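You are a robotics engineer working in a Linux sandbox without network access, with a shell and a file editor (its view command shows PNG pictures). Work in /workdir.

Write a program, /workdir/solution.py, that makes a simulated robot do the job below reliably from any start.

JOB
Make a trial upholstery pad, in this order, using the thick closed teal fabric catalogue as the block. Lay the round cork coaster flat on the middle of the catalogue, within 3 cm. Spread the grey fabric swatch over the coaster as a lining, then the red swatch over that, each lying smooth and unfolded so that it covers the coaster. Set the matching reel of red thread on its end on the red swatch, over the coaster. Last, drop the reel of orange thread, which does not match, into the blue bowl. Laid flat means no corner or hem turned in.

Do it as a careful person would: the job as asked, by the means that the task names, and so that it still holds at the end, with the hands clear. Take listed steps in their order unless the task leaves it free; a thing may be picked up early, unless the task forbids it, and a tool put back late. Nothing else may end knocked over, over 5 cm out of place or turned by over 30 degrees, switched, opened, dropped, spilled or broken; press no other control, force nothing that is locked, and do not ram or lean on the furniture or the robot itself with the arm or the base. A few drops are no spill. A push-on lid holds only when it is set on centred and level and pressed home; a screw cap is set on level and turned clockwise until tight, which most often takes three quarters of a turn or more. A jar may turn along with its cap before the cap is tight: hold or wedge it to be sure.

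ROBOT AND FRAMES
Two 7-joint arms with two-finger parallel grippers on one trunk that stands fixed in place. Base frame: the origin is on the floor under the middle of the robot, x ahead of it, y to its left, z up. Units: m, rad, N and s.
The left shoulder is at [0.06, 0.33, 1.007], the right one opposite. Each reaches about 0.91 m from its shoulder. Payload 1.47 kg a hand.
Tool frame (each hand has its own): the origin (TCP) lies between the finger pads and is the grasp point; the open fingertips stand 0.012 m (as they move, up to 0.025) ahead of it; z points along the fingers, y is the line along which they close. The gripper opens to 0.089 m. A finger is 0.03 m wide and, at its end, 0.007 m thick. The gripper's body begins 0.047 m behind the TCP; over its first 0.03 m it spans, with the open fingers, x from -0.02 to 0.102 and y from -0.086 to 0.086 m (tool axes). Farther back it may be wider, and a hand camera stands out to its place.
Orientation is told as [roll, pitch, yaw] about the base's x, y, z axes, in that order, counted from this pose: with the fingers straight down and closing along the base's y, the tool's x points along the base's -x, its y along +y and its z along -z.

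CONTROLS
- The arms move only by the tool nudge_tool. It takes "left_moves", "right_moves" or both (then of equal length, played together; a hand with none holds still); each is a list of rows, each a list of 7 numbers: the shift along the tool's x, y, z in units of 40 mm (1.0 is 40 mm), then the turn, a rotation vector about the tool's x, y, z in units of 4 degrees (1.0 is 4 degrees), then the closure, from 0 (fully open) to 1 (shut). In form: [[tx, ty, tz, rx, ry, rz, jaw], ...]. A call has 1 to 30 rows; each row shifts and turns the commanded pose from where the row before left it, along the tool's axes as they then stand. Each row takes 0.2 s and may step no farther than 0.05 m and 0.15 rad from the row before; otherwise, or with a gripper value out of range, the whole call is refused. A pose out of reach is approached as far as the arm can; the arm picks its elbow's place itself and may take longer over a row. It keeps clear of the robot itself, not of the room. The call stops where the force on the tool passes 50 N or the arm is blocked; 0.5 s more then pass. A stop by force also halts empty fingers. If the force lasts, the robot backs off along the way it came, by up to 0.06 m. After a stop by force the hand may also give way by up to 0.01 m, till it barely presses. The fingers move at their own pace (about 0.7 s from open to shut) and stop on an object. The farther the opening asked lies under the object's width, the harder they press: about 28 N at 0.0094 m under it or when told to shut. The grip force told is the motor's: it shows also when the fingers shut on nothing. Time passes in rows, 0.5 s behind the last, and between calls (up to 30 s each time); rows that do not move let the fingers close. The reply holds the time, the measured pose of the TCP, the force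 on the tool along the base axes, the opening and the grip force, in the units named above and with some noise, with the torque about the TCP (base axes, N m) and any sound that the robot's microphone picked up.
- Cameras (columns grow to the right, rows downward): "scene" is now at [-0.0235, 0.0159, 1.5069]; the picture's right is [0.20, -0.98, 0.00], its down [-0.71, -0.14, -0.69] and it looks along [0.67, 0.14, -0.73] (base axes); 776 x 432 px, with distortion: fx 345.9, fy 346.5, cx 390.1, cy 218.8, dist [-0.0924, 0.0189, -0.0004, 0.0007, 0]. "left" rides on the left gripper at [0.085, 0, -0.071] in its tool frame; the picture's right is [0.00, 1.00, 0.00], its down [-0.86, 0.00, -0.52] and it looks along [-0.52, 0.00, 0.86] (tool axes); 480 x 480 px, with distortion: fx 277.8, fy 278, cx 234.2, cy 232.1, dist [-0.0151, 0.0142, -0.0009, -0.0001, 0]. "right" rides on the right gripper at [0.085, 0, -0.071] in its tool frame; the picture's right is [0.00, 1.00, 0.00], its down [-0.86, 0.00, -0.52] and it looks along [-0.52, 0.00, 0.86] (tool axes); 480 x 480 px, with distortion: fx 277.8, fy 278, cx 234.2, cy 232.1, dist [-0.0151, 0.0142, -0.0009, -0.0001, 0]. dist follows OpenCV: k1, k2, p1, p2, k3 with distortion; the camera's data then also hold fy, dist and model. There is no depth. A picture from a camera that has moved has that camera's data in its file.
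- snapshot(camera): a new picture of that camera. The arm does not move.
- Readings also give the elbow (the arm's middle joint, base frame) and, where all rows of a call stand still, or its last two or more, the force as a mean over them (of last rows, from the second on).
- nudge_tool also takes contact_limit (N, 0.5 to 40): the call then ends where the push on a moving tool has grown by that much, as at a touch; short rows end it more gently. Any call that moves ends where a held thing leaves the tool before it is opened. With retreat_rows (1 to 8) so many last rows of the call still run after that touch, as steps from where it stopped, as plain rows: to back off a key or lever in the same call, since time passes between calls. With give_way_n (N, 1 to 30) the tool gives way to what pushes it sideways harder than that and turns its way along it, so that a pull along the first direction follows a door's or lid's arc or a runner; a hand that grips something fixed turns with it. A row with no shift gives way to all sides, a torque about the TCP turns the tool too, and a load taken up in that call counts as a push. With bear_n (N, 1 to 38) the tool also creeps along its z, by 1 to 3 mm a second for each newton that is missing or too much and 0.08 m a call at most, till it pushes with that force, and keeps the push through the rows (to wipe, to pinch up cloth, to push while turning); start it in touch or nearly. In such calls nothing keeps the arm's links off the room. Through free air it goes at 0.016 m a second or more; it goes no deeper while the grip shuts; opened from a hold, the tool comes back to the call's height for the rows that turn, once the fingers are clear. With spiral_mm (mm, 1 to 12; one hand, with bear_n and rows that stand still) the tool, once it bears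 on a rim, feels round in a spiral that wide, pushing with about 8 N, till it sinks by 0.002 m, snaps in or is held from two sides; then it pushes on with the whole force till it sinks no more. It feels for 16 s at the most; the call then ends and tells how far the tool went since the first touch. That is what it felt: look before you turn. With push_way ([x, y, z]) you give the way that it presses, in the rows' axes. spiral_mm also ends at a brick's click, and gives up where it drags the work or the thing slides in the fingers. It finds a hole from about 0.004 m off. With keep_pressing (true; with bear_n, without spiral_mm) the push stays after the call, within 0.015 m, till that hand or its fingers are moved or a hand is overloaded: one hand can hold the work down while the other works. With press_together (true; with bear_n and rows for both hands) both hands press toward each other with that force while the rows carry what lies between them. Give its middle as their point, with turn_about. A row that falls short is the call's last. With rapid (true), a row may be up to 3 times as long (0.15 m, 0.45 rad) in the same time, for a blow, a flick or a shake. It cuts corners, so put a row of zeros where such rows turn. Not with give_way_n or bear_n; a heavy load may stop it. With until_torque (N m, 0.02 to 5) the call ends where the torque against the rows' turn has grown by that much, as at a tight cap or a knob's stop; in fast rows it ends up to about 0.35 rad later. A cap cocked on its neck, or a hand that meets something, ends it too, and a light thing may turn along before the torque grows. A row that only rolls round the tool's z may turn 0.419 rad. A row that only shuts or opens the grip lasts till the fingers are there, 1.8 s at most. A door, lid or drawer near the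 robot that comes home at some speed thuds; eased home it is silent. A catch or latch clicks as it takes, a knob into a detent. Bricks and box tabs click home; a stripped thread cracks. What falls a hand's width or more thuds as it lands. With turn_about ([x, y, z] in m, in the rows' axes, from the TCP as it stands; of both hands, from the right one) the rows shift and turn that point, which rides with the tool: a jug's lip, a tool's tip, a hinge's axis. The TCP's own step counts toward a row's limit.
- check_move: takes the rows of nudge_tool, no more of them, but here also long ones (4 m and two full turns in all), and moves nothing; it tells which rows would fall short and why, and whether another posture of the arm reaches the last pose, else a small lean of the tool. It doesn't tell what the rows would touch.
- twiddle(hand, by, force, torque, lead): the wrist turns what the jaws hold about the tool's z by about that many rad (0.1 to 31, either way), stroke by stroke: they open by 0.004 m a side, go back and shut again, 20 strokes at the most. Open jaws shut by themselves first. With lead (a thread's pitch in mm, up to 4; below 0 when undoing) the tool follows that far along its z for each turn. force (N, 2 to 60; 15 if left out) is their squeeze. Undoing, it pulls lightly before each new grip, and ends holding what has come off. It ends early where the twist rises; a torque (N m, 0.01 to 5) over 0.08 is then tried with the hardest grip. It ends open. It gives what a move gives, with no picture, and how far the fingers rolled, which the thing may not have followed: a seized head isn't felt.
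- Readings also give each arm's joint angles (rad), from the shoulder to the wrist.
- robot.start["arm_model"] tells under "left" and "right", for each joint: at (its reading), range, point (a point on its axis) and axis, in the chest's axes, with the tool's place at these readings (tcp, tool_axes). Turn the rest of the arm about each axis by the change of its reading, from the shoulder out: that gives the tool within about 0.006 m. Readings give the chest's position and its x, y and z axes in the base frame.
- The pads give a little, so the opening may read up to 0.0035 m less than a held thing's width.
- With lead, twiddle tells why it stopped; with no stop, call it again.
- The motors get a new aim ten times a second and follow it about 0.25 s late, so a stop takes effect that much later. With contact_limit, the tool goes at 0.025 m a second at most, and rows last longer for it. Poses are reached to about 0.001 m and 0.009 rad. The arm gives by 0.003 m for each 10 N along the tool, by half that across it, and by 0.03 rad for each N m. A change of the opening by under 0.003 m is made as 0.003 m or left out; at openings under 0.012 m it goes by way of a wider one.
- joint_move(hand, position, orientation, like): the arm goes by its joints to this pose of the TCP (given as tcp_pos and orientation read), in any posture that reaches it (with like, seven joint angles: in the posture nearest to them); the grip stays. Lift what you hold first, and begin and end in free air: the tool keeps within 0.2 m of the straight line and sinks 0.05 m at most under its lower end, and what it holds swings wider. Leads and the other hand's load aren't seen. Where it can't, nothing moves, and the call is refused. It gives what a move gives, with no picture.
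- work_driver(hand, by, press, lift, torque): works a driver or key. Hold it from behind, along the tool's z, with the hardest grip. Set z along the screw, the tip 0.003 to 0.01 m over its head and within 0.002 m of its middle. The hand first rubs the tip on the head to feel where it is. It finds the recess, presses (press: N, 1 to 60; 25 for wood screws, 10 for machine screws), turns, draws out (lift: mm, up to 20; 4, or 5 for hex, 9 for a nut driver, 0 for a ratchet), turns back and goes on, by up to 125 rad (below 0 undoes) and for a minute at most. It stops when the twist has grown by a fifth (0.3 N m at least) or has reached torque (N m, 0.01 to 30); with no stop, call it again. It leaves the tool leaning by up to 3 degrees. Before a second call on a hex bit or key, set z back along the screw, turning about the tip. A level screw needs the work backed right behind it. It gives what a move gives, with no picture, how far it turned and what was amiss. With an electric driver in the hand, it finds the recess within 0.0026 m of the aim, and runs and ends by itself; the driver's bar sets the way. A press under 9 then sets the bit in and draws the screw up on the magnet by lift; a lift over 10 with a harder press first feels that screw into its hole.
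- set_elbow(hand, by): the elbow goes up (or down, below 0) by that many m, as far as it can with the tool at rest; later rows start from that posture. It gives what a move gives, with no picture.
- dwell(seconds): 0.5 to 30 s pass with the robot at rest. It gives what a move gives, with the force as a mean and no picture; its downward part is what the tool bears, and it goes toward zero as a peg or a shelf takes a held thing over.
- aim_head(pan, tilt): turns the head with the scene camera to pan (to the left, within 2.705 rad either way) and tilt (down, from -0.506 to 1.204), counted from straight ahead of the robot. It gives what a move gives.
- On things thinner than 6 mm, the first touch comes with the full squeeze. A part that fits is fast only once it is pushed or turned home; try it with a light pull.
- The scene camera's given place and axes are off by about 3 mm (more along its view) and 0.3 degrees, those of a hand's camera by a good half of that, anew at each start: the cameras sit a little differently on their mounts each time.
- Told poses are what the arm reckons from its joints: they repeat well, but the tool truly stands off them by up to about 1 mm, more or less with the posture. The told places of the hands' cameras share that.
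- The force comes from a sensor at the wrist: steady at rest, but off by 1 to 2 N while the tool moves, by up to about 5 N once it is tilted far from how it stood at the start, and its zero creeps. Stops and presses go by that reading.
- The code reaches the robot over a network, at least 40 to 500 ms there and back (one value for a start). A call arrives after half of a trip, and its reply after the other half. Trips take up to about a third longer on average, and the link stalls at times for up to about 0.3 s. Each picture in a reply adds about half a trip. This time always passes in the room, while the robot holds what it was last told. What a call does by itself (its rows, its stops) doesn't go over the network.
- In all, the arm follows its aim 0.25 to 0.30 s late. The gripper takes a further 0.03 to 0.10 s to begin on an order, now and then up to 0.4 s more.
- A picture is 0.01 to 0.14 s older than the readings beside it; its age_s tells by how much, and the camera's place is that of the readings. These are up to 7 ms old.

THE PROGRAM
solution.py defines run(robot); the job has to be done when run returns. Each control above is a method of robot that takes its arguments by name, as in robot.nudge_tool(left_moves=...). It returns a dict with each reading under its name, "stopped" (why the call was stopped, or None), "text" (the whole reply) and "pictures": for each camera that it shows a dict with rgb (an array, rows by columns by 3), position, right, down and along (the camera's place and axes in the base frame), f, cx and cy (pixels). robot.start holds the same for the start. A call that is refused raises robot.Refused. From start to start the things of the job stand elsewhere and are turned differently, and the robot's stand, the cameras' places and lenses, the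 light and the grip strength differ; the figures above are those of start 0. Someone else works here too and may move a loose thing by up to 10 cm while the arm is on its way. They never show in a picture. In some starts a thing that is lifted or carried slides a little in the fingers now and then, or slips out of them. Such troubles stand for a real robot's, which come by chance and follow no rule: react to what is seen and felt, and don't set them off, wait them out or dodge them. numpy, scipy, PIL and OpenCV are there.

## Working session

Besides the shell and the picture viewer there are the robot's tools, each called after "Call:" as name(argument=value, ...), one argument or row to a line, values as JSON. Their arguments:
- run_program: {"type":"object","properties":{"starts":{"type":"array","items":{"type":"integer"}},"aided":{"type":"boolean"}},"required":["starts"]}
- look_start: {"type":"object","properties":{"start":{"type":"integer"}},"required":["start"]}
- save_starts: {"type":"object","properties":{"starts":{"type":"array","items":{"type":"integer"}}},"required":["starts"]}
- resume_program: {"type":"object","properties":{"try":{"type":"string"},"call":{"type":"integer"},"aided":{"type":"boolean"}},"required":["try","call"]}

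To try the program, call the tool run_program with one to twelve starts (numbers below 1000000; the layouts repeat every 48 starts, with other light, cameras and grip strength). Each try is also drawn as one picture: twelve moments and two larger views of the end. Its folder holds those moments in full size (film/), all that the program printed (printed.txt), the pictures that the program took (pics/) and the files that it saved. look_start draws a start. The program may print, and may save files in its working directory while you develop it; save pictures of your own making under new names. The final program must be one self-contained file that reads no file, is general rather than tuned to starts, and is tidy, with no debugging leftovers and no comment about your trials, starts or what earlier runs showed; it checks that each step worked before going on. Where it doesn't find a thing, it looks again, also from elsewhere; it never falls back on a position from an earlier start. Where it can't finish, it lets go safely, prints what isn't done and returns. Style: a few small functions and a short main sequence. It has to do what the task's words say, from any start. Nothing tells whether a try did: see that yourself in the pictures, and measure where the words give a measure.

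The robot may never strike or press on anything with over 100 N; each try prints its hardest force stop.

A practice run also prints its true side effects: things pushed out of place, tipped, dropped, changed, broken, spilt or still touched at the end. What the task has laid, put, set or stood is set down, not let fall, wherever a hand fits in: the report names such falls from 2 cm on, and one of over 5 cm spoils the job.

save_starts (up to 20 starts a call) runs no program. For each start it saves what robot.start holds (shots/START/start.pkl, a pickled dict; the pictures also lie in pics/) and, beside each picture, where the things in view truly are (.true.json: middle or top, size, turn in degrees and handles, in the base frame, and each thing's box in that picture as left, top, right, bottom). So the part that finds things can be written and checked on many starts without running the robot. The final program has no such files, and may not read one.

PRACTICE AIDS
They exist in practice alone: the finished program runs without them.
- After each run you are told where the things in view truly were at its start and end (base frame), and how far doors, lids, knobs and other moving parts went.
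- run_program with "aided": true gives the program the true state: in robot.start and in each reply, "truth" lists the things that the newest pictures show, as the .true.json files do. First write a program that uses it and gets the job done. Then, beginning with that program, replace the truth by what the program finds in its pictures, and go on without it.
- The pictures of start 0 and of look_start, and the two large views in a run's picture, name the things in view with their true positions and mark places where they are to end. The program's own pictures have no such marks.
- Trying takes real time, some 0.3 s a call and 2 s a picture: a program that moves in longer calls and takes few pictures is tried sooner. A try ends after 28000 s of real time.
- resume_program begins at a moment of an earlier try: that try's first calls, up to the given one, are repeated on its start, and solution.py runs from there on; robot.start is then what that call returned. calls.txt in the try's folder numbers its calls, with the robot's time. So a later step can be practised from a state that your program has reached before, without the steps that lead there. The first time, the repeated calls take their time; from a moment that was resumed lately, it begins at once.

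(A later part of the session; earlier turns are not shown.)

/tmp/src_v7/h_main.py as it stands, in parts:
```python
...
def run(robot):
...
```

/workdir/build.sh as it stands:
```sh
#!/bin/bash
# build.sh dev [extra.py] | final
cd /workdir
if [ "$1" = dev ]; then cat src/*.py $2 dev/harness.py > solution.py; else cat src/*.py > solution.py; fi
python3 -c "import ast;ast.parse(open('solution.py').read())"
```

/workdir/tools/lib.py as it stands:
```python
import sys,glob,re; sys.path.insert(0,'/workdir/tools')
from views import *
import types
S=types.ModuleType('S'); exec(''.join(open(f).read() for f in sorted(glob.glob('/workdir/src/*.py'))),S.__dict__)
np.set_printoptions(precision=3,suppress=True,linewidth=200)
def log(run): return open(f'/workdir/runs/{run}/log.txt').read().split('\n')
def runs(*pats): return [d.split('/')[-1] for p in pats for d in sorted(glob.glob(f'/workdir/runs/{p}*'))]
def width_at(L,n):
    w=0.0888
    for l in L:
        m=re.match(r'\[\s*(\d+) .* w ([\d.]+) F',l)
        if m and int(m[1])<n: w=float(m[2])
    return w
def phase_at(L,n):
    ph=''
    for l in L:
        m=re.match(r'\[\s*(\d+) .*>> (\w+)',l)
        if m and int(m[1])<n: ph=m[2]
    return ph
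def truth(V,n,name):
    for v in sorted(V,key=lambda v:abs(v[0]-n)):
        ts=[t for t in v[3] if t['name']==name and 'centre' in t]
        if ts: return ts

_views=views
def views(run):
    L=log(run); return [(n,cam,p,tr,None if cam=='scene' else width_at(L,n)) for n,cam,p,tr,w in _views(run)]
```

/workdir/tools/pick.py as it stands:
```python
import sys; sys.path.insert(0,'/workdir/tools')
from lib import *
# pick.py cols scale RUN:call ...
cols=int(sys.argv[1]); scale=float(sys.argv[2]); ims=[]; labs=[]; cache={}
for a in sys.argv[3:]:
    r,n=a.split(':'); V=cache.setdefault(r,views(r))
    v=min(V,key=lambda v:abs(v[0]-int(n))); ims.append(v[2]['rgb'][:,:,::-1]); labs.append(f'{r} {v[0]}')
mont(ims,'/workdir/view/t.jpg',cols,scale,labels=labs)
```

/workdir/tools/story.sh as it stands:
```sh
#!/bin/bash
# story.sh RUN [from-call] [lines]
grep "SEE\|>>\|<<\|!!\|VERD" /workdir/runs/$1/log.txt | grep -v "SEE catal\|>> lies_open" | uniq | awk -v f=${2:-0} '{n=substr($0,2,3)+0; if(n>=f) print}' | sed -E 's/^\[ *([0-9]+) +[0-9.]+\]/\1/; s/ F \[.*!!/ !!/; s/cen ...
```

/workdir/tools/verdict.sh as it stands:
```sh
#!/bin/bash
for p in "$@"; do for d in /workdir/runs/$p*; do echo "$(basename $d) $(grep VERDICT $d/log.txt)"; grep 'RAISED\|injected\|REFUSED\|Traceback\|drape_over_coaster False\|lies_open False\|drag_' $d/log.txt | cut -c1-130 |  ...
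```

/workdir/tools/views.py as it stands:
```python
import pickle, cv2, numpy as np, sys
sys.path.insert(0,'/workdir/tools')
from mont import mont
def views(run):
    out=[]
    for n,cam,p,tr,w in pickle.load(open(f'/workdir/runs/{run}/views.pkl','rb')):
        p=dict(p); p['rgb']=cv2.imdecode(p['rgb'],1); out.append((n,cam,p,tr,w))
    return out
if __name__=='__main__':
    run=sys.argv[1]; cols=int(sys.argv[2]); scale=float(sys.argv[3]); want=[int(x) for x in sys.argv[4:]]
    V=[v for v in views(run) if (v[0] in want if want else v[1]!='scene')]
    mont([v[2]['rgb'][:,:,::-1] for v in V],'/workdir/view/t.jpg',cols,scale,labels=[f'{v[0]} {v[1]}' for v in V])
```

Call:
run_program(
  starts=[146,136,140,101,103,107,144,145,147,148],
  aided=true,
)

```text
start 146: the program ran to its end; ended at 369 s after 199 calls; force stops 0; side effects: none; picture: runs/053_start146/film.png
truly, at the start (base frame, m): coaster middle [0.544, 0.41, 0.753], turned -28.0 degrees; fabric catalogue middle [0.658, 0.021, 0.764], turned -91.0 degrees; fabric swatch middle [0.846, 0.139, 0.751], its own corners [[0.779, 0.203, 0.751], [0.783, 0.074, 0.751], [0.912, 0.076, 0.751], [0.908, 0.205, 0.751]], 100% lying open; coaster top [0.544, 0.41, 0.756], turned -28.0 degrees; fabric swatch middle [0.846, -0.021, 0.751], its own corners [[0.784, 0.048, 0.752], [0.778, -0.082, 0.751], [0.907, -0.089, 0.751], [0.913, 0.041, 0.751]], 100% lying open; thread spool middle [0.576, -0.253, 0.771], turned -138.0 degrees; thread spool middle [0.655, -0.287, 0.771], turned -177.0 degrees; slop bowl middle [0.619, -0.493, 0.793], turned -159.0 degrees
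truly, at the end (base frame, m): fabric catalogue middle [0.658, 0.021, 0.764], turned -91.0 degrees; fabric swatch middle [0.661, 0.021, 0.783], its own corners [[0.59, 0.079, 0.779], [0.606, -0.049, 0.779], [0.73, -0.037, 0.779], [0.716, 0.092, 0.779]], 100% lying open; coaster top [0.659, 0.02, 0.784], turned -11.0 degrees; fabric swatch middle [0.658, 0.022, 0.786], its own corners [[0.585, 0.073, 0.78], [0.61, -0.053, 0.779], [0.732, -0.029, 0.781], [0.706, 0.096, 0.779]], 99% lying open; thread spool middle [0.576, -0.253, 0.771], turned -138.0 degrees; thread spool middle [0.655, -0.287, 0.771], turned -177.0 degrees; slop bowl middle [0.619, -0.493, 0.793], turned -159.0 degrees
truly, parts that move: fabric catalogue cover turns from 0 (shut) to 178 (open) degrees: -0 at the start, -0 to -0 on the way, -0 at the end; sewing drawer slides from 0 (shut) to 320 (open) mm: 0 at the start, 0 to 0 on the way, 0 at the end; sticky lint roll turns from 0 (shut) to 360 (open) degrees: -0 at the start, -0 to -0 on the way, -0 at the end; dial turns from 0 (shut) to 355 (open) degrees: 0 at the start, 0 to 0 on the way, 0 at the end

start 136: the program ran to its end; ended at 383 s after 190 calls; force stops 0; side effects: none; picture: runs/053_start136/film.png
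truly, at the start (base frame, m): coaster middle [0.584, 0.34, 0.753], turned 86.0 degrees; fabric catalogue middle [0.565, 0.04, 0.764], turned 94.0 degrees; fabric swatch middle [0.846, 0.139, 0.751], its own corners [[0.779, 0.203, 0.751], [0.783, 0.074, 0.751], [0.912, 0.076, 0.751], [0.908, 0.205, 0.751]], 100% lying open; coaster top [0.584, 0.34, 0.756], turned 86.0 degrees; fabric swatch middle [0.846, -0.021, 0.751], its own corners [[0.784, 0.047, 0.752], [0.778, -0.082, 0.751], [0.907, -0.089, 0.751], [0.913, 0.04, 0.751]], 100% lying open; thread spool middle [0.556, -0.334, 0.771], turned 6.0 degrees; thread spool middle [0.507, -0.202, 0.771], turned -49.0 degrees; slop bowl middle [0.6, -0.526, 0.793], turned -93.0 degrees; fabric catalogue cover middle [0.561, 0.04, 0.776], turned to -0.0 degrees (shut 0.0, open 178.0)
truly, at the end (base frame, m): fabric catalogue middle [0.565, 0.04, 0.764], turned 94.0 degrees; fabric swatch middle [0.563, 0.045, 0.783], its own corners [[0.483, 0.09, 0.779], [0.52, -0.034, 0.779], [0.64, -0.002, 0.779], [0.606, 0.123, 0.779]], 100% lying open; coaster top [0.565, 0.039, 0.784], turned 104.0 degrees; fabric swatch middle [0.564, 0.04, 0.786], its own corners [[0.483, 0.08, 0.782], [0.527, -0.04, 0.779], [0.644, 0.0, 0.78], [0.6, 0.12, 0.781]], 99% lying open; thread spool middle [0.556, -0.334, 0.771], turned 6.0 degrees; thread spool middle [0.507, -0.202, 0.771], turned -49.0 degrees; slop bowl middle [0.6, -0.526, 0.793], turned -93.0 degrees
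truly, parts that move: fabric catalogue cover turns from 0 (shut) to 178 (open) degrees: -0 at the start, -0 to -0 on the way, -0 at the end; sewing drawer slides from 0 (shut) to 320 (open) mm: 0 at the start, 0 to 0 on the way, 0 at the end; sticky lint roll turns from 0 (shut) to 360 (open) degrees: -0 at the start, -0 to -0 on the way, -0 at the end; dial turns from 0 (shut) to 355 (open) degrees: 0 at the start, 0 to 0 on the way, 0 at the end

start 140: the program ran to its end; ended at 431 s after 227 calls; force stops 0; side effects: none; picture: runs/053_start140/film.png
truly, at the start (base frame, m): coaster middle [0.707, 0.373, 0.753], turned -4.0 degrees; fabric catalogue middle [0.611, 0.087, 0.764], turned 149.0 degrees; fabric swatch middle [0.846, 0.139, 0.751], its own corners [[0.779, 0.203, 0.751], [0.783, 0.074, 0.751], [0.912, 0.076, 0.751], [0.908, 0.205, 0.751]], 100% lying open; coaster top [0.707, 0.373, 0.756], turned -4.0 degrees; fabric swatch middle [0.846, -0.021, 0.751], its own corners [[0.784, 0.048, 0.752], [0.778, -0.082, 0.751], [0.907, -0.089, 0.751], [0.913, 0.041, 0.751]], 100% lying open; thread spool middle [0.645, -0.167, 0.771], turned -37.0 degrees; thread spool middle [0.749, -0.25, 0.771], turned -86.0 degrees; slop bowl middle [0.559, -0.508, 0.793], turned -122.0 degrees; fabric catalogue cover middle [0.609, 0.084, 0.776], turned to -0.0 degrees (shut 0.0, open 178.0)
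truly, at the end (base frame, m): fabric catalogue middle [0.611, 0.087, 0.764], turned 149.0 degrees; fabric swatch middle [0.609, 0.081, 0.783], its own corners [[0.521, 0.057, 0.781], [0.632, -0.005, 0.779], [0.696, 0.105, 0.779], [0.582, 0.166, 0.779]], 100% lying open; coaster top [0.617, 0.083, 0.784], turned 18.0 degrees; fabric swatch middle [0.616, 0.083, 0.786], its own corners [[0.532, 0.051, 0.781], [0.65, 0.001, 0.779], [0.7, 0.116, 0.779], [0.58, 0.164, 0.781]], 100% lying open; thread spool middle [0.645, -0.167, 0.771], turned -37.0 degrees; thread spool middle [0.749, -0.25, 0.771], turned -86.0 degrees; slop bowl middle [0.559, -0.508, 0.793], turned -122.0 degrees
truly, parts that move: fabric catalogue cover turns from 0 (shut) to 178 (open) degrees: -0 at the start, -0 to -0 on the way, -0 at the end; sewing drawer slides from 0 (shut) to 320 (open) mm: 0 at the start, 0 to 0 on the way, 0 at the end; sticky lint roll turns from 0 (shut) to 360 (open) degrees: -0 at the start, -0 to -0 on the way, -0 at the end; dial turns from 0 (shut) to 355 (open) degrees: 0 at the start, 0 to 0 on the way, 0 at the end

start 101: the program ran to its end; ended at 363 s after 165 calls; force stops 0; side effects: none; picture: runs/053_start101/film.png
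truly, at the start (base frame, m): coaster middle [0.643, 0.293, 0.753], turned -49.0 degrees; fabric catalogue middle [0.581, -0.08, 0.764], turned -64.0 degrees; fabric swatch middle [0.846, 0.039, 0.751], its own corners [[0.779, 0.103, 0.751], [0.783, -0.026, 0.751], [0.912, -0.024, 0.751], [0.908, 0.105, 0.751]], 100% lying open; coaster top [0.643, 0.293, 0.756], turned -49.0 degrees; fabric swatch middle [0.846, -0.121, 0.751], its own corners [[0.784, -0.053, 0.752], [0.778, -0.182, 0.751], [0.907, -0.189, 0.751], [0.913, -0.06, 0.751]], 100% lying open; thread spool middle [0.746, -0.205, 0.771], turned -121.0 degrees; thread spool middle [0.64, -0.358, 0.771], turned 117.0 degrees; slop bowl middle [0.558, -0.515, 0.793], turned 97.0 degrees; fabric catalogue cover middle [0.584, -0.078, 0.776], turned to -0.0 degrees (shut 0.0, open 178.0)
truly, at the end (base frame, m): coaster middle [0.582, -0.083, 0.781], turned -28.0 degrees; fabric catalogue middle [0.581, -0.08, 0.764], turned -64.0 degrees; fabric swatch middle [0.583, -0.078, 0.783], its own corners [[0.599, 0.013, 0.779], [0.495, -0.065, 0.779], [0.568, -0.166, 0.779], [0.672, -0.09, 0.779]], 100% lying open; coaster top [0.582, -0.083, 0.784], turned -28.0 degrees; fabric swatch middle [0.585, -0.075, 0.786], its own corners [[0.502, -0.039, 0.779], [0.553, -0.157, 0.78], [0.666, -0.111, 0.779], [0.616, 0.008, 0.779]], 99% lying open; thread spool middle [0.746, -0.205, 0.771], turned -121.0 degrees; thread spool middle [0.64, -0.358, 0.771], turned 117.0 degrees; slop bowl middle [0.558, -0.515, 0.793], turned 97.0 degrees
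truly, parts that move: fabric catalogue cover turns from 0 (shut) to 178 (open) degrees: -0 at the start, -0 to -0 on the way, -0 at the end; sewing drawer slides from 0 (shut) to 320 (open) mm: 0 at the start, 0 to 0 on the way, 0 at the end; sticky lint roll turns from 0 (shut) to 360 (open) degrees: -0 at the start, -0 to -0 on the way, -0 at the end; dial turns from 0 (shut) to 355 (open) degrees: 0 at the start, 0 to 0 on the way, 0 at the end

start 103: the program ran to its end; ended at 322 s after 168 calls; force stops 0; side effects: none; picture: runs/053_start103/film.png
truly, at the start (base frame, m): coaster middle [0.663, 0.301, 0.753], turned 46.0 degrees; fabric catalogue middle [0.572, -0.091, 0.764], turned -91.0 degrees; fabric swatch middle [0.846, 0.089, 0.751], its own corners [[0.779, 0.153, 0.751], [0.783, 0.024, 0.751], [0.912, 0.026, 0.751], [0.908, 0.155, 0.751]], 100% lying open; coaster top [0.663, 0.301, 0.756], turned 46.0 degrees; fabric swatch middle [0.846, -0.071, 0.751], its own corners [[0.784, -0.002, 0.752], [0.778, -0.132, 0.751], [0.907, -0.139, 0.751], [0.913, -0.009, 0.751]], 100% lying open; thread spool middle [0.586, -0.368, 0.771], turned -175.0 degrees; thread spool middle [0.697, -0.107, 0.771], turned -76.0 degrees; slop bowl middle [0.594, -0.496, 0.793], turned -147.0 degrees; fabric catalogue cover middle [0.575, -0.091, 0.776], turned to -0.0 degrees (shut 0.0, open 178.0)
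truly, at the end (base frame, m): fabric catalogue middle [0.572, -0.091, 0.764], turned -91.0 degrees; fabric swatch middle [0.566, -0.091, 0.783], its own corners [[0.496, -0.032, 0.779], [0.51, -0.161, 0.779], [0.635, -0.15, 0.779], [0.622, -0.021, 0.779]], 100% lying open; coaster top [0.57, -0.095, 0.784], turned 80.0 degrees; fabric swatch middle [0.567, -0.091, 0.786], its own corners [[0.499, -0.03, 0.781], [0.511, -0.159, 0.781], [0.634, -0.15, 0.781], [0.624, -0.022, 0.78]], 99% lying open; thread spool middle [0.586, -0.368, 0.771], turned -175.0 degrees; thread spool middle [0.697, -0.107, 0.771], turned -76.0 degrees; slop bowl middle [0.594, -0.496, 0.793], turned -147.0 degrees
truly, parts that move: fabric catalogue cover turns from 0 (shut) to 178 (open) degrees: -0 at the start, -0 to -0 on the way, -0 at the end; sewing drawer slides from 0 (shut) to 320 (open) mm: 0 at the start, 0 to 0 on the way, 0 at the end; sticky lint roll turns from 0 (shut) to 360 (open) degrees: -0 at the start, -0 to -0 on the way, -0 at the end; dial turns from 0 (shut) to 355 (open) degrees: 0 at the start, 0 to 0 on the way, 0 at the end

start 107: the program ran to its end; ended at 424 s after 190 calls; force stops 0; side effects: none; picture: runs/053_start107/film.png
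truly, at the start (base frame, m): coaster middle [0.66, 0.389, 0.753], turned 87.0 degrees; fabric catalogue middle [0.575, -0.053, 0.764], turned -176.0 degrees; fabric swatch middle [0.846, 0.039, 0.751], its own corners [[0.779, 0.103, 0.751], [0.783, -0.026, 0.751], [0.912, -0.024, 0.751], [0.908, 0.105, 0.751]], 100% lying open; coaster top [0.66, 0.389, 0.756], turned 87.0 degrees; fabric swatch middle [0.846, -0.121, 0.751], its own corners [[0.784, -0.053, 0.752], [0.778, -0.182, 0.751], [0.907, -0.189, 0.751], [0.913, -0.06, 0.751]], 100% lying open; thread spool middle [0.619, -0.298, 0.771], turned -30.0 degrees; thread spool middle [0.72, -0.382, 0.771], turned -88.0 degrees; slop bowl middle [0.58, -0.426, 0.793], turned 27.0 degrees; fabric catalogue cover middle [0.575, -0.056, 0.776], turned to -0.0 degrees (shut 0.0, open 178.0)
truly, at the end (base frame, m): fabric catalogue middle [0.575, -0.053, 0.764], turned -176.0 degrees; fabric swatch middle [0.584, -0.049, 0.783], its own corners [[0.503, -0.01, 0.779], [0.545, -0.13, 0.779], [0.666, -0.088, 0.779], [0.618, 0.032, 0.779]], 100% lying open; coaster top [0.578, -0.056, 0.784], turned 113.0 degrees; fabric swatch middle [0.578, -0.062, 0.787], its own corners [[0.502, -0.014, 0.78], [0.533, -0.137, 0.779], [0.654, -0.109, 0.779], [0.621, 0.015, 0.781]], 99% lying open; thread spool middle [0.619, -0.298, 0.771], turned -30.0 degrees; thread spool middle [0.72, -0.382, 0.771], turned -88.0 degrees; slop bowl middle [0.58, -0.426, 0.793], turned 27.0 degrees
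truly, parts that move: fabric catalogue cover turns from 0 (shut) to 178 (open) degrees: -0 at the start, -0 to -0 on the way, -0 at the end; sewing drawer slides from 0 (shut) to 320 (open) mm: 0 at the start, 0 to 0 on the way, 0 at the end; sticky lint roll turns from 0 (shut) to 360 (open) degrees: -0 at the start, -0 to -0 on the way, -0 at the end; dial turns from 0 (shut) to 355 (open) degrees: 0 at the start, 0 to 0 on the way, 0 at the end

start 144: the program ran to its end; ended at 325 s after 169 calls; force stops 0; side effects: none; picture: runs/053_start144/film.png
truly, at the start (base frame, m): coaster middle [0.641, 0.383, 0.753], turned 28.0 degrees; fabric catalogue middle [0.589, 0.103, 0.764], turned -160.0 degrees; fabric swatch middle [0.796, 0.089, 0.751], its own corners [[0.729, 0.153, 0.751], [0.733, 0.024, 0.751], [0.862, 0.026, 0.751], [0.858, 0.155, 0.751]], 100% lying open; coaster top [0.641, 0.383, 0.756], turned 28.0 degrees; fabric swatch middle [0.796, -0.071, 0.751], its own corners [[0.734, -0.002, 0.752], [0.728, -0.132, 0.751], [0.857, -0.139, 0.751], [0.863, -0.009, 0.751]], 100% lying open; thread spool middle [0.696, -0.119, 0.771], turned 113.0 degrees; thread spool middle [0.68, -0.194, 0.771], turned -163.0 degrees; slop bowl middle [0.54, -0.319, 0.793], turned -142.0 degrees; fabric catalogue cover middle [0.591, 0.1, 0.776], turned to -0.0 degrees (shut 0.0, open 178.0); spare sofa leg middle [0.8, -0.26, 0.879], turned -86.0 degrees
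truly, at the end (base frame, m): fabric catalogue middle [0.589, 0.103, 0.764], turned -160.0 degrees; fabric swatch middle [0.598, 0.101, 0.783], its own corners [[0.514, 0.138, 0.779], [0.562, 0.018, 0.779], [0.68, 0.063, 0.779], [0.632, 0.183, 0.779]], 100% lying open; coaster top [0.593, 0.102, 0.784], turned 61.0 degrees; fabric swatch middle [0.595, 0.1, 0.786], its own corners [[0.511, 0.133, 0.779], [0.564, 0.016, 0.78], [0.679, 0.066, 0.781], [0.625, 0.184, 0.782]], 100% lying open; thread spool middle [0.696, -0.119, 0.771], turned 113.0 degrees; thread spool middle [0.68, -0.194, 0.771], turned -163.0 degrees; slop bowl middle [0.54, -0.319, 0.793], turned -142.0 degrees
truly, parts that move: fabric catalogue cover turns from 0 (shut) to 178 (open) degrees: -0 at the start, -0 to -0 on the way, -0 at the end; sewing drawer slides from 0 (shut) to 320 (open) mm: 0 at the start, 0 to 0 on the way, 0 at the end; sticky lint roll turns from 0 (shut) to 360 (open) degrees: -0 at the start, -0 to -0 on the way, -0 at the end; dial turns from 0 (shut) to 355 (open) degrees: 0 at the start, 0 to 0 on the way, 0 at the end

start 145: the program ran to its end; ended at 339 s after 182 calls; force stops 0; side effects: none; picture: runs/053_start145/film.png
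truly, at the start (base frame, m): coaster middle [0.464, 0.333, 0.753], turned 51.0 degrees; fabric catalogue middle [0.509, 0.04, 0.764], turned 4.0 degrees; fabric swatch middle [0.746, 0.089, 0.751], its own corners [[0.679, 0.153, 0.751], [0.683, 0.024, 0.751], [0.812, 0.026, 0.751], [0.808, 0.155, 0.751]], 100% lying open; coaster top [0.464, 0.333, 0.756], turned 51.0 degrees; fabric swatch middle [0.746, -0.071, 0.751], its own corners [[0.684, -0.003, 0.752], [0.678, -0.132, 0.751], [0.807, -0.139, 0.751], [0.813, -0.01, 0.751]], 100% lying open; thread spool middle [0.623, -0.195, 0.771], turned -170.0 degrees; thread spool middle [0.48, -0.146, 0.771], turned 84.0 degrees; slop bowl middle [0.451, -0.433, 0.793], turned -170.0 degrees; fabric catalogue cover middle [0.509, 0.044, 0.776], turned to -0.0 degrees (shut 0.0, open 178.0); spare sofa leg middle [0.75, -0.26, 0.879], turned -86.0 degrees; spare corner block middle [0.75, -0.26, 0.769], turned -86.0 degrees
truly, at the end (base frame, m): fabric catalogue middle [0.509, 0.04, 0.764], turned 4.0 degrees; fabric swatch middle [0.523, 0.028, 0.783], its own corners [[0.447, 0.079, 0.779], [0.475, -0.047, 0.779], [0.598, -0.022, 0.779], [0.57, 0.104, 0.779]], 100% lying open; coaster top [0.519, 0.031, 0.784], turned 66.0 degrees; fabric swatch middle [0.519, 0.036, 0.786], its own corners [[0.45, 0.093, 0.78], [0.465, -0.035, 0.779], [0.587, -0.022, 0.781], [0.571, 0.106, 0.78]], 98% lying open; thread spool middle [0.623, -0.195, 0.771], turned -170.0 degrees; thread spool middle [0.48, -0.146, 0.771], turned 84.0 degrees; slop bowl middle [0.451, -0.433, 0.793], turned -170.0 degrees
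truly, parts that move: fabric catalogue cover turns from 0 (shut) to 178 (open) degrees: -0 at the start, -0 to -0 on the way, -0 at the end; sewing drawer slides from 0 (shut) to 320 (open) mm: 0 at the start, 0 to 0 on the way, 0 at the end; sticky lint roll turns from 0 (shut) to 360 (open) degrees: -0 at the start, -0 to -0 on the way, -0 at the end; dial turns from 0 (shut) to 355 (open) degrees: 0 at the start, 0 to 0 on the way, 0 at the end

start 147: the program ran to its end; ended at 384 s after 172 calls; force stops 0; side effects: none; picture: runs/053_start147/film.png
truly, at the start (base frame, m): coaster middle [0.552, 0.323, 0.753], turned 71.0 degrees; fabric catalogue middle [0.547, 0.047, 0.764], turned 124.0 degrees; fabric swatch middle [0.796, 0.139, 0.751], its own corners [[0.729, 0.203, 0.751], [0.733, 0.074, 0.751], [0.862, 0.076, 0.751], [0.858, 0.205, 0.751]], 100% lying open; coaster top [0.552, 0.323, 0.756], turned 71.0 degrees; fabric swatch middle [0.796, -0.021, 0.751], its own corners [[0.734, 0.047, 0.752], [0.728, -0.082, 0.751], [0.857, -0.089, 0.751], [0.863, 0.04, 0.751]], 100% lying open; thread spool middle [0.459, -0.324, 0.771], turned -14.0 degrees; thread spool middle [0.652, -0.207, 0.771], turned 132.0 degrees; slop bowl middle [0.615, -0.463, 0.793], turned -83.0 degrees; fabric catalogue cover middle [0.544, 0.045, 0.776], turned to -0.0 degrees (shut 0.0, open 178.0)
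truly, at the end (base frame, m): fabric catalogue middle [0.547, 0.047, 0.764], turned 124.0 degrees; fabric swatch middle [0.546, 0.035, 0.783], its own corners [[0.556, 0.125, 0.779], [0.457, 0.042, 0.779], [0.537, -0.054, 0.779], [0.635, 0.03, 0.779]], 100% lying open; coaster top [0.548, 0.041, 0.784], turned 98.0 degrees; fabric swatch middle [0.545, 0.046, 0.786], its own corners [[0.455, 0.059, 0.78], [0.535, -0.043, 0.781], [0.634, 0.033, 0.78], [0.554, 0.134, 0.78]], 100% lying open; thread spool middle [0.459, -0.324, 0.771], turned -14.0 degrees; thread spool middle [0.652, -0.207, 0.771], turned 132.0 degrees; slop bowl middle [0.615, -0.463, 0.793], turned -83.0 degrees
truly, parts that move: fabric catalogue cover turns from 0 (shut) to 178 (open) degrees: -0 at the start, -0 to -0 on the way, -0 at the end; sewing drawer slides from 0 (shut) to 320 (open) mm: 0 at the start, 0 to 0 on the way, 0 at the end; sticky lint roll turns from 0 (shut) to 360 (open) degrees: -0 at the start, -0 to -0 on the way, -0 at the end; dial turns from 0 (shut) to 355 (open) degrees: 0 at the start, 0 to 0 on the way, 0 at the end

start 148: the program ran to its end; ended at 333 s after 175 calls; force stops 0; side effects: none; picture: runs/053_start148/film.png
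truly, at the start (base frame, m): coaster middle [0.559, 0.408, 0.753], turned -94.0 degrees; fabric catalogue middle [0.505, 0.144, 0.764], turned -76.0 degrees; fabric swatch middle [0.746, 0.039, 0.751], its own corners [[0.679, 0.103, 0.751], [0.683, -0.026, 0.751], [0.812, -0.024, 0.751], [0.808, 0.105, 0.751]], 100% lying open; coaster top [0.559, 0.408, 0.756], turned -94.0 degrees; fabric swatch middle [0.746, -0.121, 0.751], its own corners [[0.684, -0.053, 0.752], [0.678, -0.182, 0.751], [0.807, -0.189, 0.751], [0.813, -0.06, 0.751]], 100% lying open; thread spool middle [0.541, -0.255, 0.771], turned 114.0 degrees; thread spool middle [0.426, -0.358, 0.771], turned 81.0 degrees; slop bowl middle [0.469, -0.495, 0.793], turned 80.0 degrees; fabric catalogue cover middle [0.508, 0.144, 0.776], turned to -0.0 degrees (shut 0.0, open 178.0)
truly, at the end (base frame, m): fabric catalogue middle [0.505, 0.144, 0.764], turned -76.0 degrees; fabric swatch middle [0.503, 0.145, 0.783], its own corners [[0.424, 0.192, 0.779], [0.459, 0.067, 0.779], [0.579, 0.097, 0.779], [0.547, 0.222, 0.779]], 100% lying open; coaster top [0.503, 0.14, 0.784], turned -64.0 degrees; fabric swatch middle [0.502, 0.14, 0.786], its own corners [[0.419, 0.175, 0.779], [0.47, 0.056, 0.779], [0.585, 0.105, 0.78], [0.532, 0.223, 0.78]], 99% lying open; thread spool middle [0.541, -0.255, 0.771], turned 114.0 degrees; thread spool middle [0.426, -0.358, 0.771], turned 81.0 degrees; slop bowl middle [0.469, -0.495, 0.793], turned 80.0 degrees
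truly, parts that move: fabric catalogue cover turns from 0 (shut) to 178 (open) degrees: -0 at the start, -0 to -0 on the way, -0 at the end; sewing drawer slides from 0 (shut) to 320 (open) mm: 0 at the start, 0 to 0 on the way, 0 at the end; sticky lint roll turns from 0 (shut) to 360 (open) degrees: -0 at the start, -0 to -0 on the way, -0 at the end; dial turns from 0 (shut) to 355 (open) degrees: 0 at the start, 0 to 0 on the way, 0 at the end
```

```bash
cd /workdir && tools/verdict.sh 053 | cut -c1-180 | sed 's/| reel.*| setb/| setb/'; grep -H "out of reach" runs/053*/log.txt | cut -c1-250; python3 - <<'E'
import sys; sys.path.insert(0,'/workdir/tools')
from lib import *
import subprocess
a=[]
for r in runs('053'):
    a.append(f"{r}:{[v[0] for v in views(r) if v[1]!='scene'][-1]}")
subprocess.run(['python3','tools/pick.py','5','0.55']+a)
E
```

```text
053_start101 [165  361.9] VERDICT BAD coaster 3 | margin 9 open 1.0 top 0.79 | margin 6 open 0.99 top 0.793 | setbacks 0 slips 0 drapes 6 pinches 4
053_start103 [168  321.4] VERDICT BAD coaster 4 | margin 9 open 1.0 top 0.789 | margin 10 open 0.99 top 0.793 | setbacks 0 slips 0 drapes 6 pinches 4
053_start107 [190  422.9] VERDICT BAD coaster 4 | margin 6 open 1.0 top 0.789 | margin 9 open 0.99 top 0.794 | setbacks 0 slips 0 drapes 7 pinches 4
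053_start136 [190  382.4] VERDICT BAD coaster 1 | margin 9 open 1.0 top 0.79 | margin 11 open 0.99 top 0.794 | setbacks 0 slips 0 drapes 6 pinches 4
053_start140 [227  430.6] VERDICT BAD coaster 7 | margin 7 open 1.0 top 0.788 | margin 11 open 1.0 top 0.792 | setbacks 0 slips 0 drapes 8 pinches 6
      [ 80  144.1] << lies_open False
      [108  199.4] << lies_open False
053_start144 [169  324.6] VERDICT BAD coaster 4 | margin 10 open 1.0 top 0.788 | margin 12 open 1.0 top 0.794 | setbacks 0 slips 0 drapes 6 pinches 4
053_start145 [182  338.5] VERDICT BAD coaster 13 | margin 10 open 1.0 top 0.789 | margin 10 open 0.98 top 0.794 | setbacks 0 slips 0 drapes 5 pinches 4
053_start146 [199  369.3] VERDICT BAD coaster 1 | margin 11 open 1.0 top 0.789 | margin 11 open 0.99 top 0.792 | setbacks 1 slips 0 drapes 6 pinches 4
      [ 20   33.8] << RAISED push_coaster Setback('the coaster has been moved')
053_start147 [172  383.5] VERDICT BAD coaster 6 | margin 9 open 1.0 top 0.79 | margin 9 open 1.0 top 0.793 | setbacks 0 slips 0 drapes 6 pinches 4
053_start148 [175  332.6] VERDICT BAD coaster 4 | margin 10 open 1.0 top 0.791 | margin 10 open 0.99 top 0.793 | setbacks 0 slips 0 drapes 5 pinches 4
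```

View /workdir/view/t.jpg

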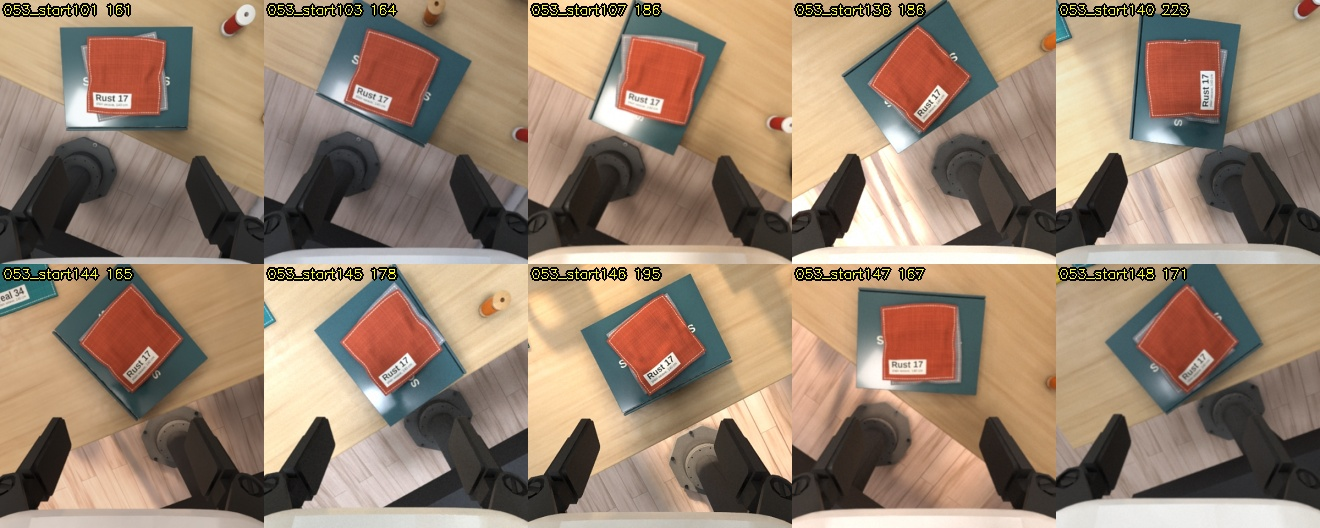

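```bash
cd /workdir && tools/story.sh 053_start140 55 45 | grep -v "SEE coaster\|drape $" ; python3 - <<'E'
import sys; sys.path.insert(0,'/workdir/tools')
from lib import *
import subprocess
ns=[v[0] for v in views('053_start140') if 56<v[0]<165]
print(ns)
subprocess.run(['python3','tools/pick.py','6','0.45']+[f'053_start140:{n}' for n in ns])
E
```

```text
55 SEE grey swatch 0.96 ok [0.847 0.141 0.75 ] 2 err [1. 2.] [0.846, 0.139, 0.751] o1.0 t0.752
55 << lies_open True
55 >> reach_for_hem 
61 SEE grey swatch 0.54 ok [0.85 0.14 0.75] 1 err [3. 1.] [0.847, 0.139, 0.751] o1.0 t0.752
61 >> pinch_up 
64 !!!! forced put-back
64 >> put_back 
66 >> release_and_pat 
72 >> persist coaster
80 SEE grey swatch 0.84 ok [0.875 0.144 0.75 ] 38 err [5. 2.] [0.87, 0.142, 0.755] o0.93 t0.77
80 << lies_open False
80 SEE grey swatch 0.76 ok [0.871 0.141 0.75 ] 37 err [ 1. -1.] [0.87, 0.142, 0.755] o0.93 t0.77
80 SEE grey swatch 0.91 ok [0.875 0.142 0.75 ] 127 err [5. 0.] [0.87, 0.142, 0.755] o0.93 t0.77
80 SEE grey swatch 0.97 ok [0.875 0.145 0.75 ] 218 err [5. 3.] [0.87, 0.142, 0.755] o0.93 t0.77
80 SEE grey swatch 0.76 ok [0.872 0.145 0.75 ] 310 err [2. 3.] [0.87, 0.142, 0.755] o0.93 t0.77
80 >> reach_for_hem 
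87 >> pinch_up 
89 >> drape_over_coaster 
94 SEE grey swatch 0.66 ok [0.616 0.074 0.778] 412 err [ 2. -2.] [0.614, 0.076, 0.788] o0.88 t0.8
98 SEE grey swatch 0.65 ok [0.611 0.076 0.778] 407 err [ 1. -3.] [0.61, 0.079, 0.788] o0.89 t0.801
98 << drape_over_coaster True
98 >> release_and_pat 
108 SEE grey swatch 0.80 ok [0.614 0.083 0.778] -32 err [3. 2.] [0.611, 0.081, 0.785] o0.98 t0.797
108 << lies_open False
108 >> reach_for_hem 
111 >> pinch_up 
113 >> put_back 
115 >> release_and_pat 
121 >> persist coaster
129 SEE grey swatch 0.92 ok [0.872 0.135 0.75 ] -42 err [2. 1.] [0.87, 0.134, 0.752] o1.0 t0.758
129 << lies_open True
129 >> reach_for_hem 
137 SEE grey swatch 0.54 ok [0.873 0.134 0.75 ] -42 err [ 2. -0.] [0.871, 0.134, 0.752] o1.0 t0.758
137 >> pinch_up 
139 >> drape_over_coaster 
144 SEE grey swatch 0.68 ok [0.616 0.077 0.778] 421 err [ 4. -0.] [0.612, 0.077, 0.787] o0.86 t0.803
144 << drape_over_coaster True
144 >> release_and_pat 
[61, 74, 76, 78, 80, 91, 94, 98, 106, 108, 123, 125, 127, 129, 137, 141, 144, 152, 154, 160, 162]
```

View /workdir/view/t.jpg

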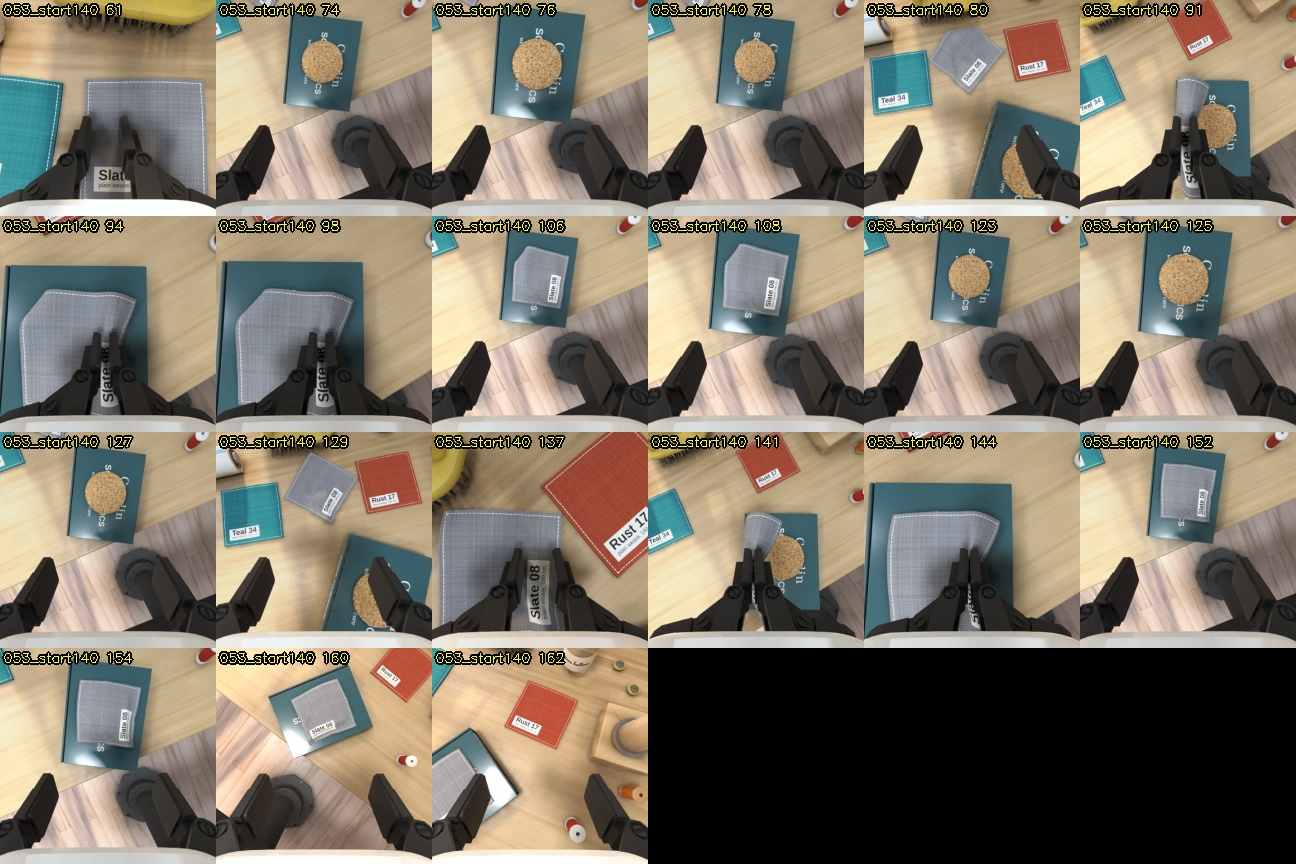

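```bash
cd /workdir && tools/story.sh 050_start145 125 16; echo; tools/story.sh 050_start150 120 16; echo; grep -n "^\[13[0-4]" runs/050_start145/log.txt | grep nudge | cut -c1-200; grep -n "^\[12[5-9]" runs/050_start150/log.txt | grep nudge | cut -c1-200
```

```text
128 SEE red reel 0.00 NO [0.486 0.048 0.786] 0 err [  6. 194.] [0.48, -0.146, 0.771] tilt=0
128 >> take_reel 
130 SEE red reel 0.00 NO [ 0.615 -0.203  0.75 ] -92 err [-8. -8.] [0.623, -0.195, 0.771] tilt=0
130 SEE red reel 0.90 ok [ 0.625 -0.195  0.75 ] 0 err [2. 0.] [0.623, -0.195, 0.771] tilt=0
130 >> grasp 
134 << RAISED grasp Setback('the reel was missed')
134 << RAISED take_reel Setback('the reel was missed')
138 SEE red reel 0.00 NO [0.489 0.041 0.786] 0 err [  9. 187.] [0.48, -0.146, 0.771] tilt=0
138 >> take_reel 
140 SEE red reel 0.01 NO [ 0.635 -0.287  0.75 ] -92 err [ 20. -10.] [0.615, -0.277, 0.771] tilt=0
140 SEE red reel 0.00 NO [ 0.587 -0.191  0.75 ] 0 err [-28.  86.] [0.615, -0.277, 0.771] tilt=0
144 SEE red reel 0.37 ok [ 0.617 -0.275  0.75 ] -5 err [2. 2.] [0.615, -0.277, 0.771] tilt=0
148 SEE red reel 0.00 NO [0.487 0.034 0.786] 0 err [  7. 180.] [0.48, -0.146, 0.771] tilt=0
148 >> take_reel 
150 SEE red reel -0.00 NO [ 0.507 -0.385  0.75 ] -99 err [-108. -108.] [0.615, -0.277, 0.771] tilt=0
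150 SEE red reel 0.90 ok [ 0.617 -0.277  0.75 ] 0 err [2. 0.] [0.615, -0.277, 0.771] tilt=0

123 SEE red reel 0.00 NO [0.557 0.24  0.786] 0 err [ 93. 398.] [0.464, -0.158, 0.771] tilt=0
123 >> take_reel 
125 SEE red reel 0.00 NO [ 0.705 -0.252  0.75 ] -88 err [1. 1.] [0.704, -0.253, 0.771] tilt=0
125 SEE red reel 0.84 ok [ 0.706 -0.255  0.75 ] 0 err [ 2. -2.] [0.704, -0.253, 0.771] tilt=0
125 >> grasp 
129 << RAISED grasp Setback('the reel was missed')
129 << RAISED take_reel Setback('the reel was missed')
133 SEE red reel 0.00 NO [0.536 0.243 0.786] 0 err [ 72. 401.] [0.464, -0.158, 0.771] tilt=0
133 >> take_reel 
135 SEE red reel 0.00 NO [ 0.596 -0.365  0.75 ] -101 err [ -72. -154.] [0.668, -0.211, 0.771] tilt=0
135 SEE red reel 0.15 NO [ 0.674 -0.229  0.75 ] 0 err [  6. -18.] [0.668, -0.211, 0.771] tilt=0
139 SEE red reel 0.49 ok [ 0.671 -0.202  0.75 ] -7 err [3. 9.] [0.668, -0.211, 0.771] tilt=0
143 SEE red reel 0.00 NO [0.558 0.244 0.786] 0 err [ 94. 402.] [0.464, -0.158, 0.771] tilt=0
143 >> take_reel 
145 SEE red reel 0.00 NO [ 0.561 -0.312  0.75 ] -101 err [-107. -101.] [0.668, -0.211, 0.771] tilt=0
145 SEE red reel 0.90 ok [ 0.669 -0.212  0.75 ] 0 err [ 1. -1.] [0.668, -0.211, 0.771] tilt=0

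192:[131  244.7]   nudge r [ 0.625 -0.195  0.826] w 0.0483 F [ 0.6  0.1 -0.9] q [ 0.1  0.4  0.1  2.1 -1.8  0.1  1.9] el 1.26  
193:[132  247.2]   nudge r [ 0.625 -0.195  0.786] w 0.0483 F [ 0.7  0.  -1.6] q [ 0.1  0.5  0.1  2.  -2.   0.2  2.1] el 1.24 {'contact_limit': 3, 'T': array([ 0.04, -0.11, -0.04])} 
194:[133  248.2]   nudge r [ 0.625 -0.195  0.786] w 0.0316 F [ 0.9  0.  -1.2] q [ 0.1  0.5  0.1  2.  -2.   0.2  2.1] el 1.24  
195:[134  249.5]   nudge r [ 0.625 -0.195  0.786] w 0.0 F [ 0.8  0.2 -0.9] q [ 0.1  0.5  0.1  2.  -2.   0.2  2.1] el 1.24  
187:[126  231.3]   nudge r [ 0.706 -0.256  0.826] w 0.0481 F [-0.3 -0.3 -1.2] q [ 0.5  0.6 -0.5  2.  -0.7 -0.1  1. ] el 1.22  
188:[127  233.7]   nudge r [ 0.706 -0.255  0.786] w 0.0481 F [-0.4 -0.3 -1. ] q [ 0.6  0.7 -0.6  2.  -0.6 -0.2  1. ] el 1.2 {'contact_limit': 3, 'T': array([ 0.02, -0.14,  0.02])} 
189:[128  234.7]   nudge r [ 0.706 -0.255  0.786] w 0.032 F [-0.3 -0.3 -1.2] q [ 0.6  0.7 -0.6  2.  -0.6 -0.2  1. ] el 1.2  
190:[129  236.0]   nudge r [ 0.706 -0.255  0.786] w 0.0 F [-0.4 -0.3 -1.1] q [ 0.6  0.7 -0.6  2.  -0.6 -0.2  1. ] el 1.2  
```

```bash
cd /workdir && rm -rf /tmp/src_v8 && cp -r src /tmp/src_v8 && ./build.sh final && wc -l solution.py && awk 'length>120' solution.py | wc -l && grep -n "truth\|open(\|print(\|import " solution.py; md5sum solution.py
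```

```text
1105 solution.py
0
3:from collections import namedtuple
4:from contextlib import suppress
5:from itertools import product
7:import cv2
8:import numpy as np
9:from scipy.spatial.transform import Rotation
724:def lies_open(view, thing, swatch):
864:    flat = lies_open(bench.latest_view, thing, swatch)
1102:        print(f"Stopped: {trouble}. Not done: {'; '.join(name for name, *_ in to_do)}.")
ec3a06c94fbeaf0958a6695d5c24dba7  solution.py
```

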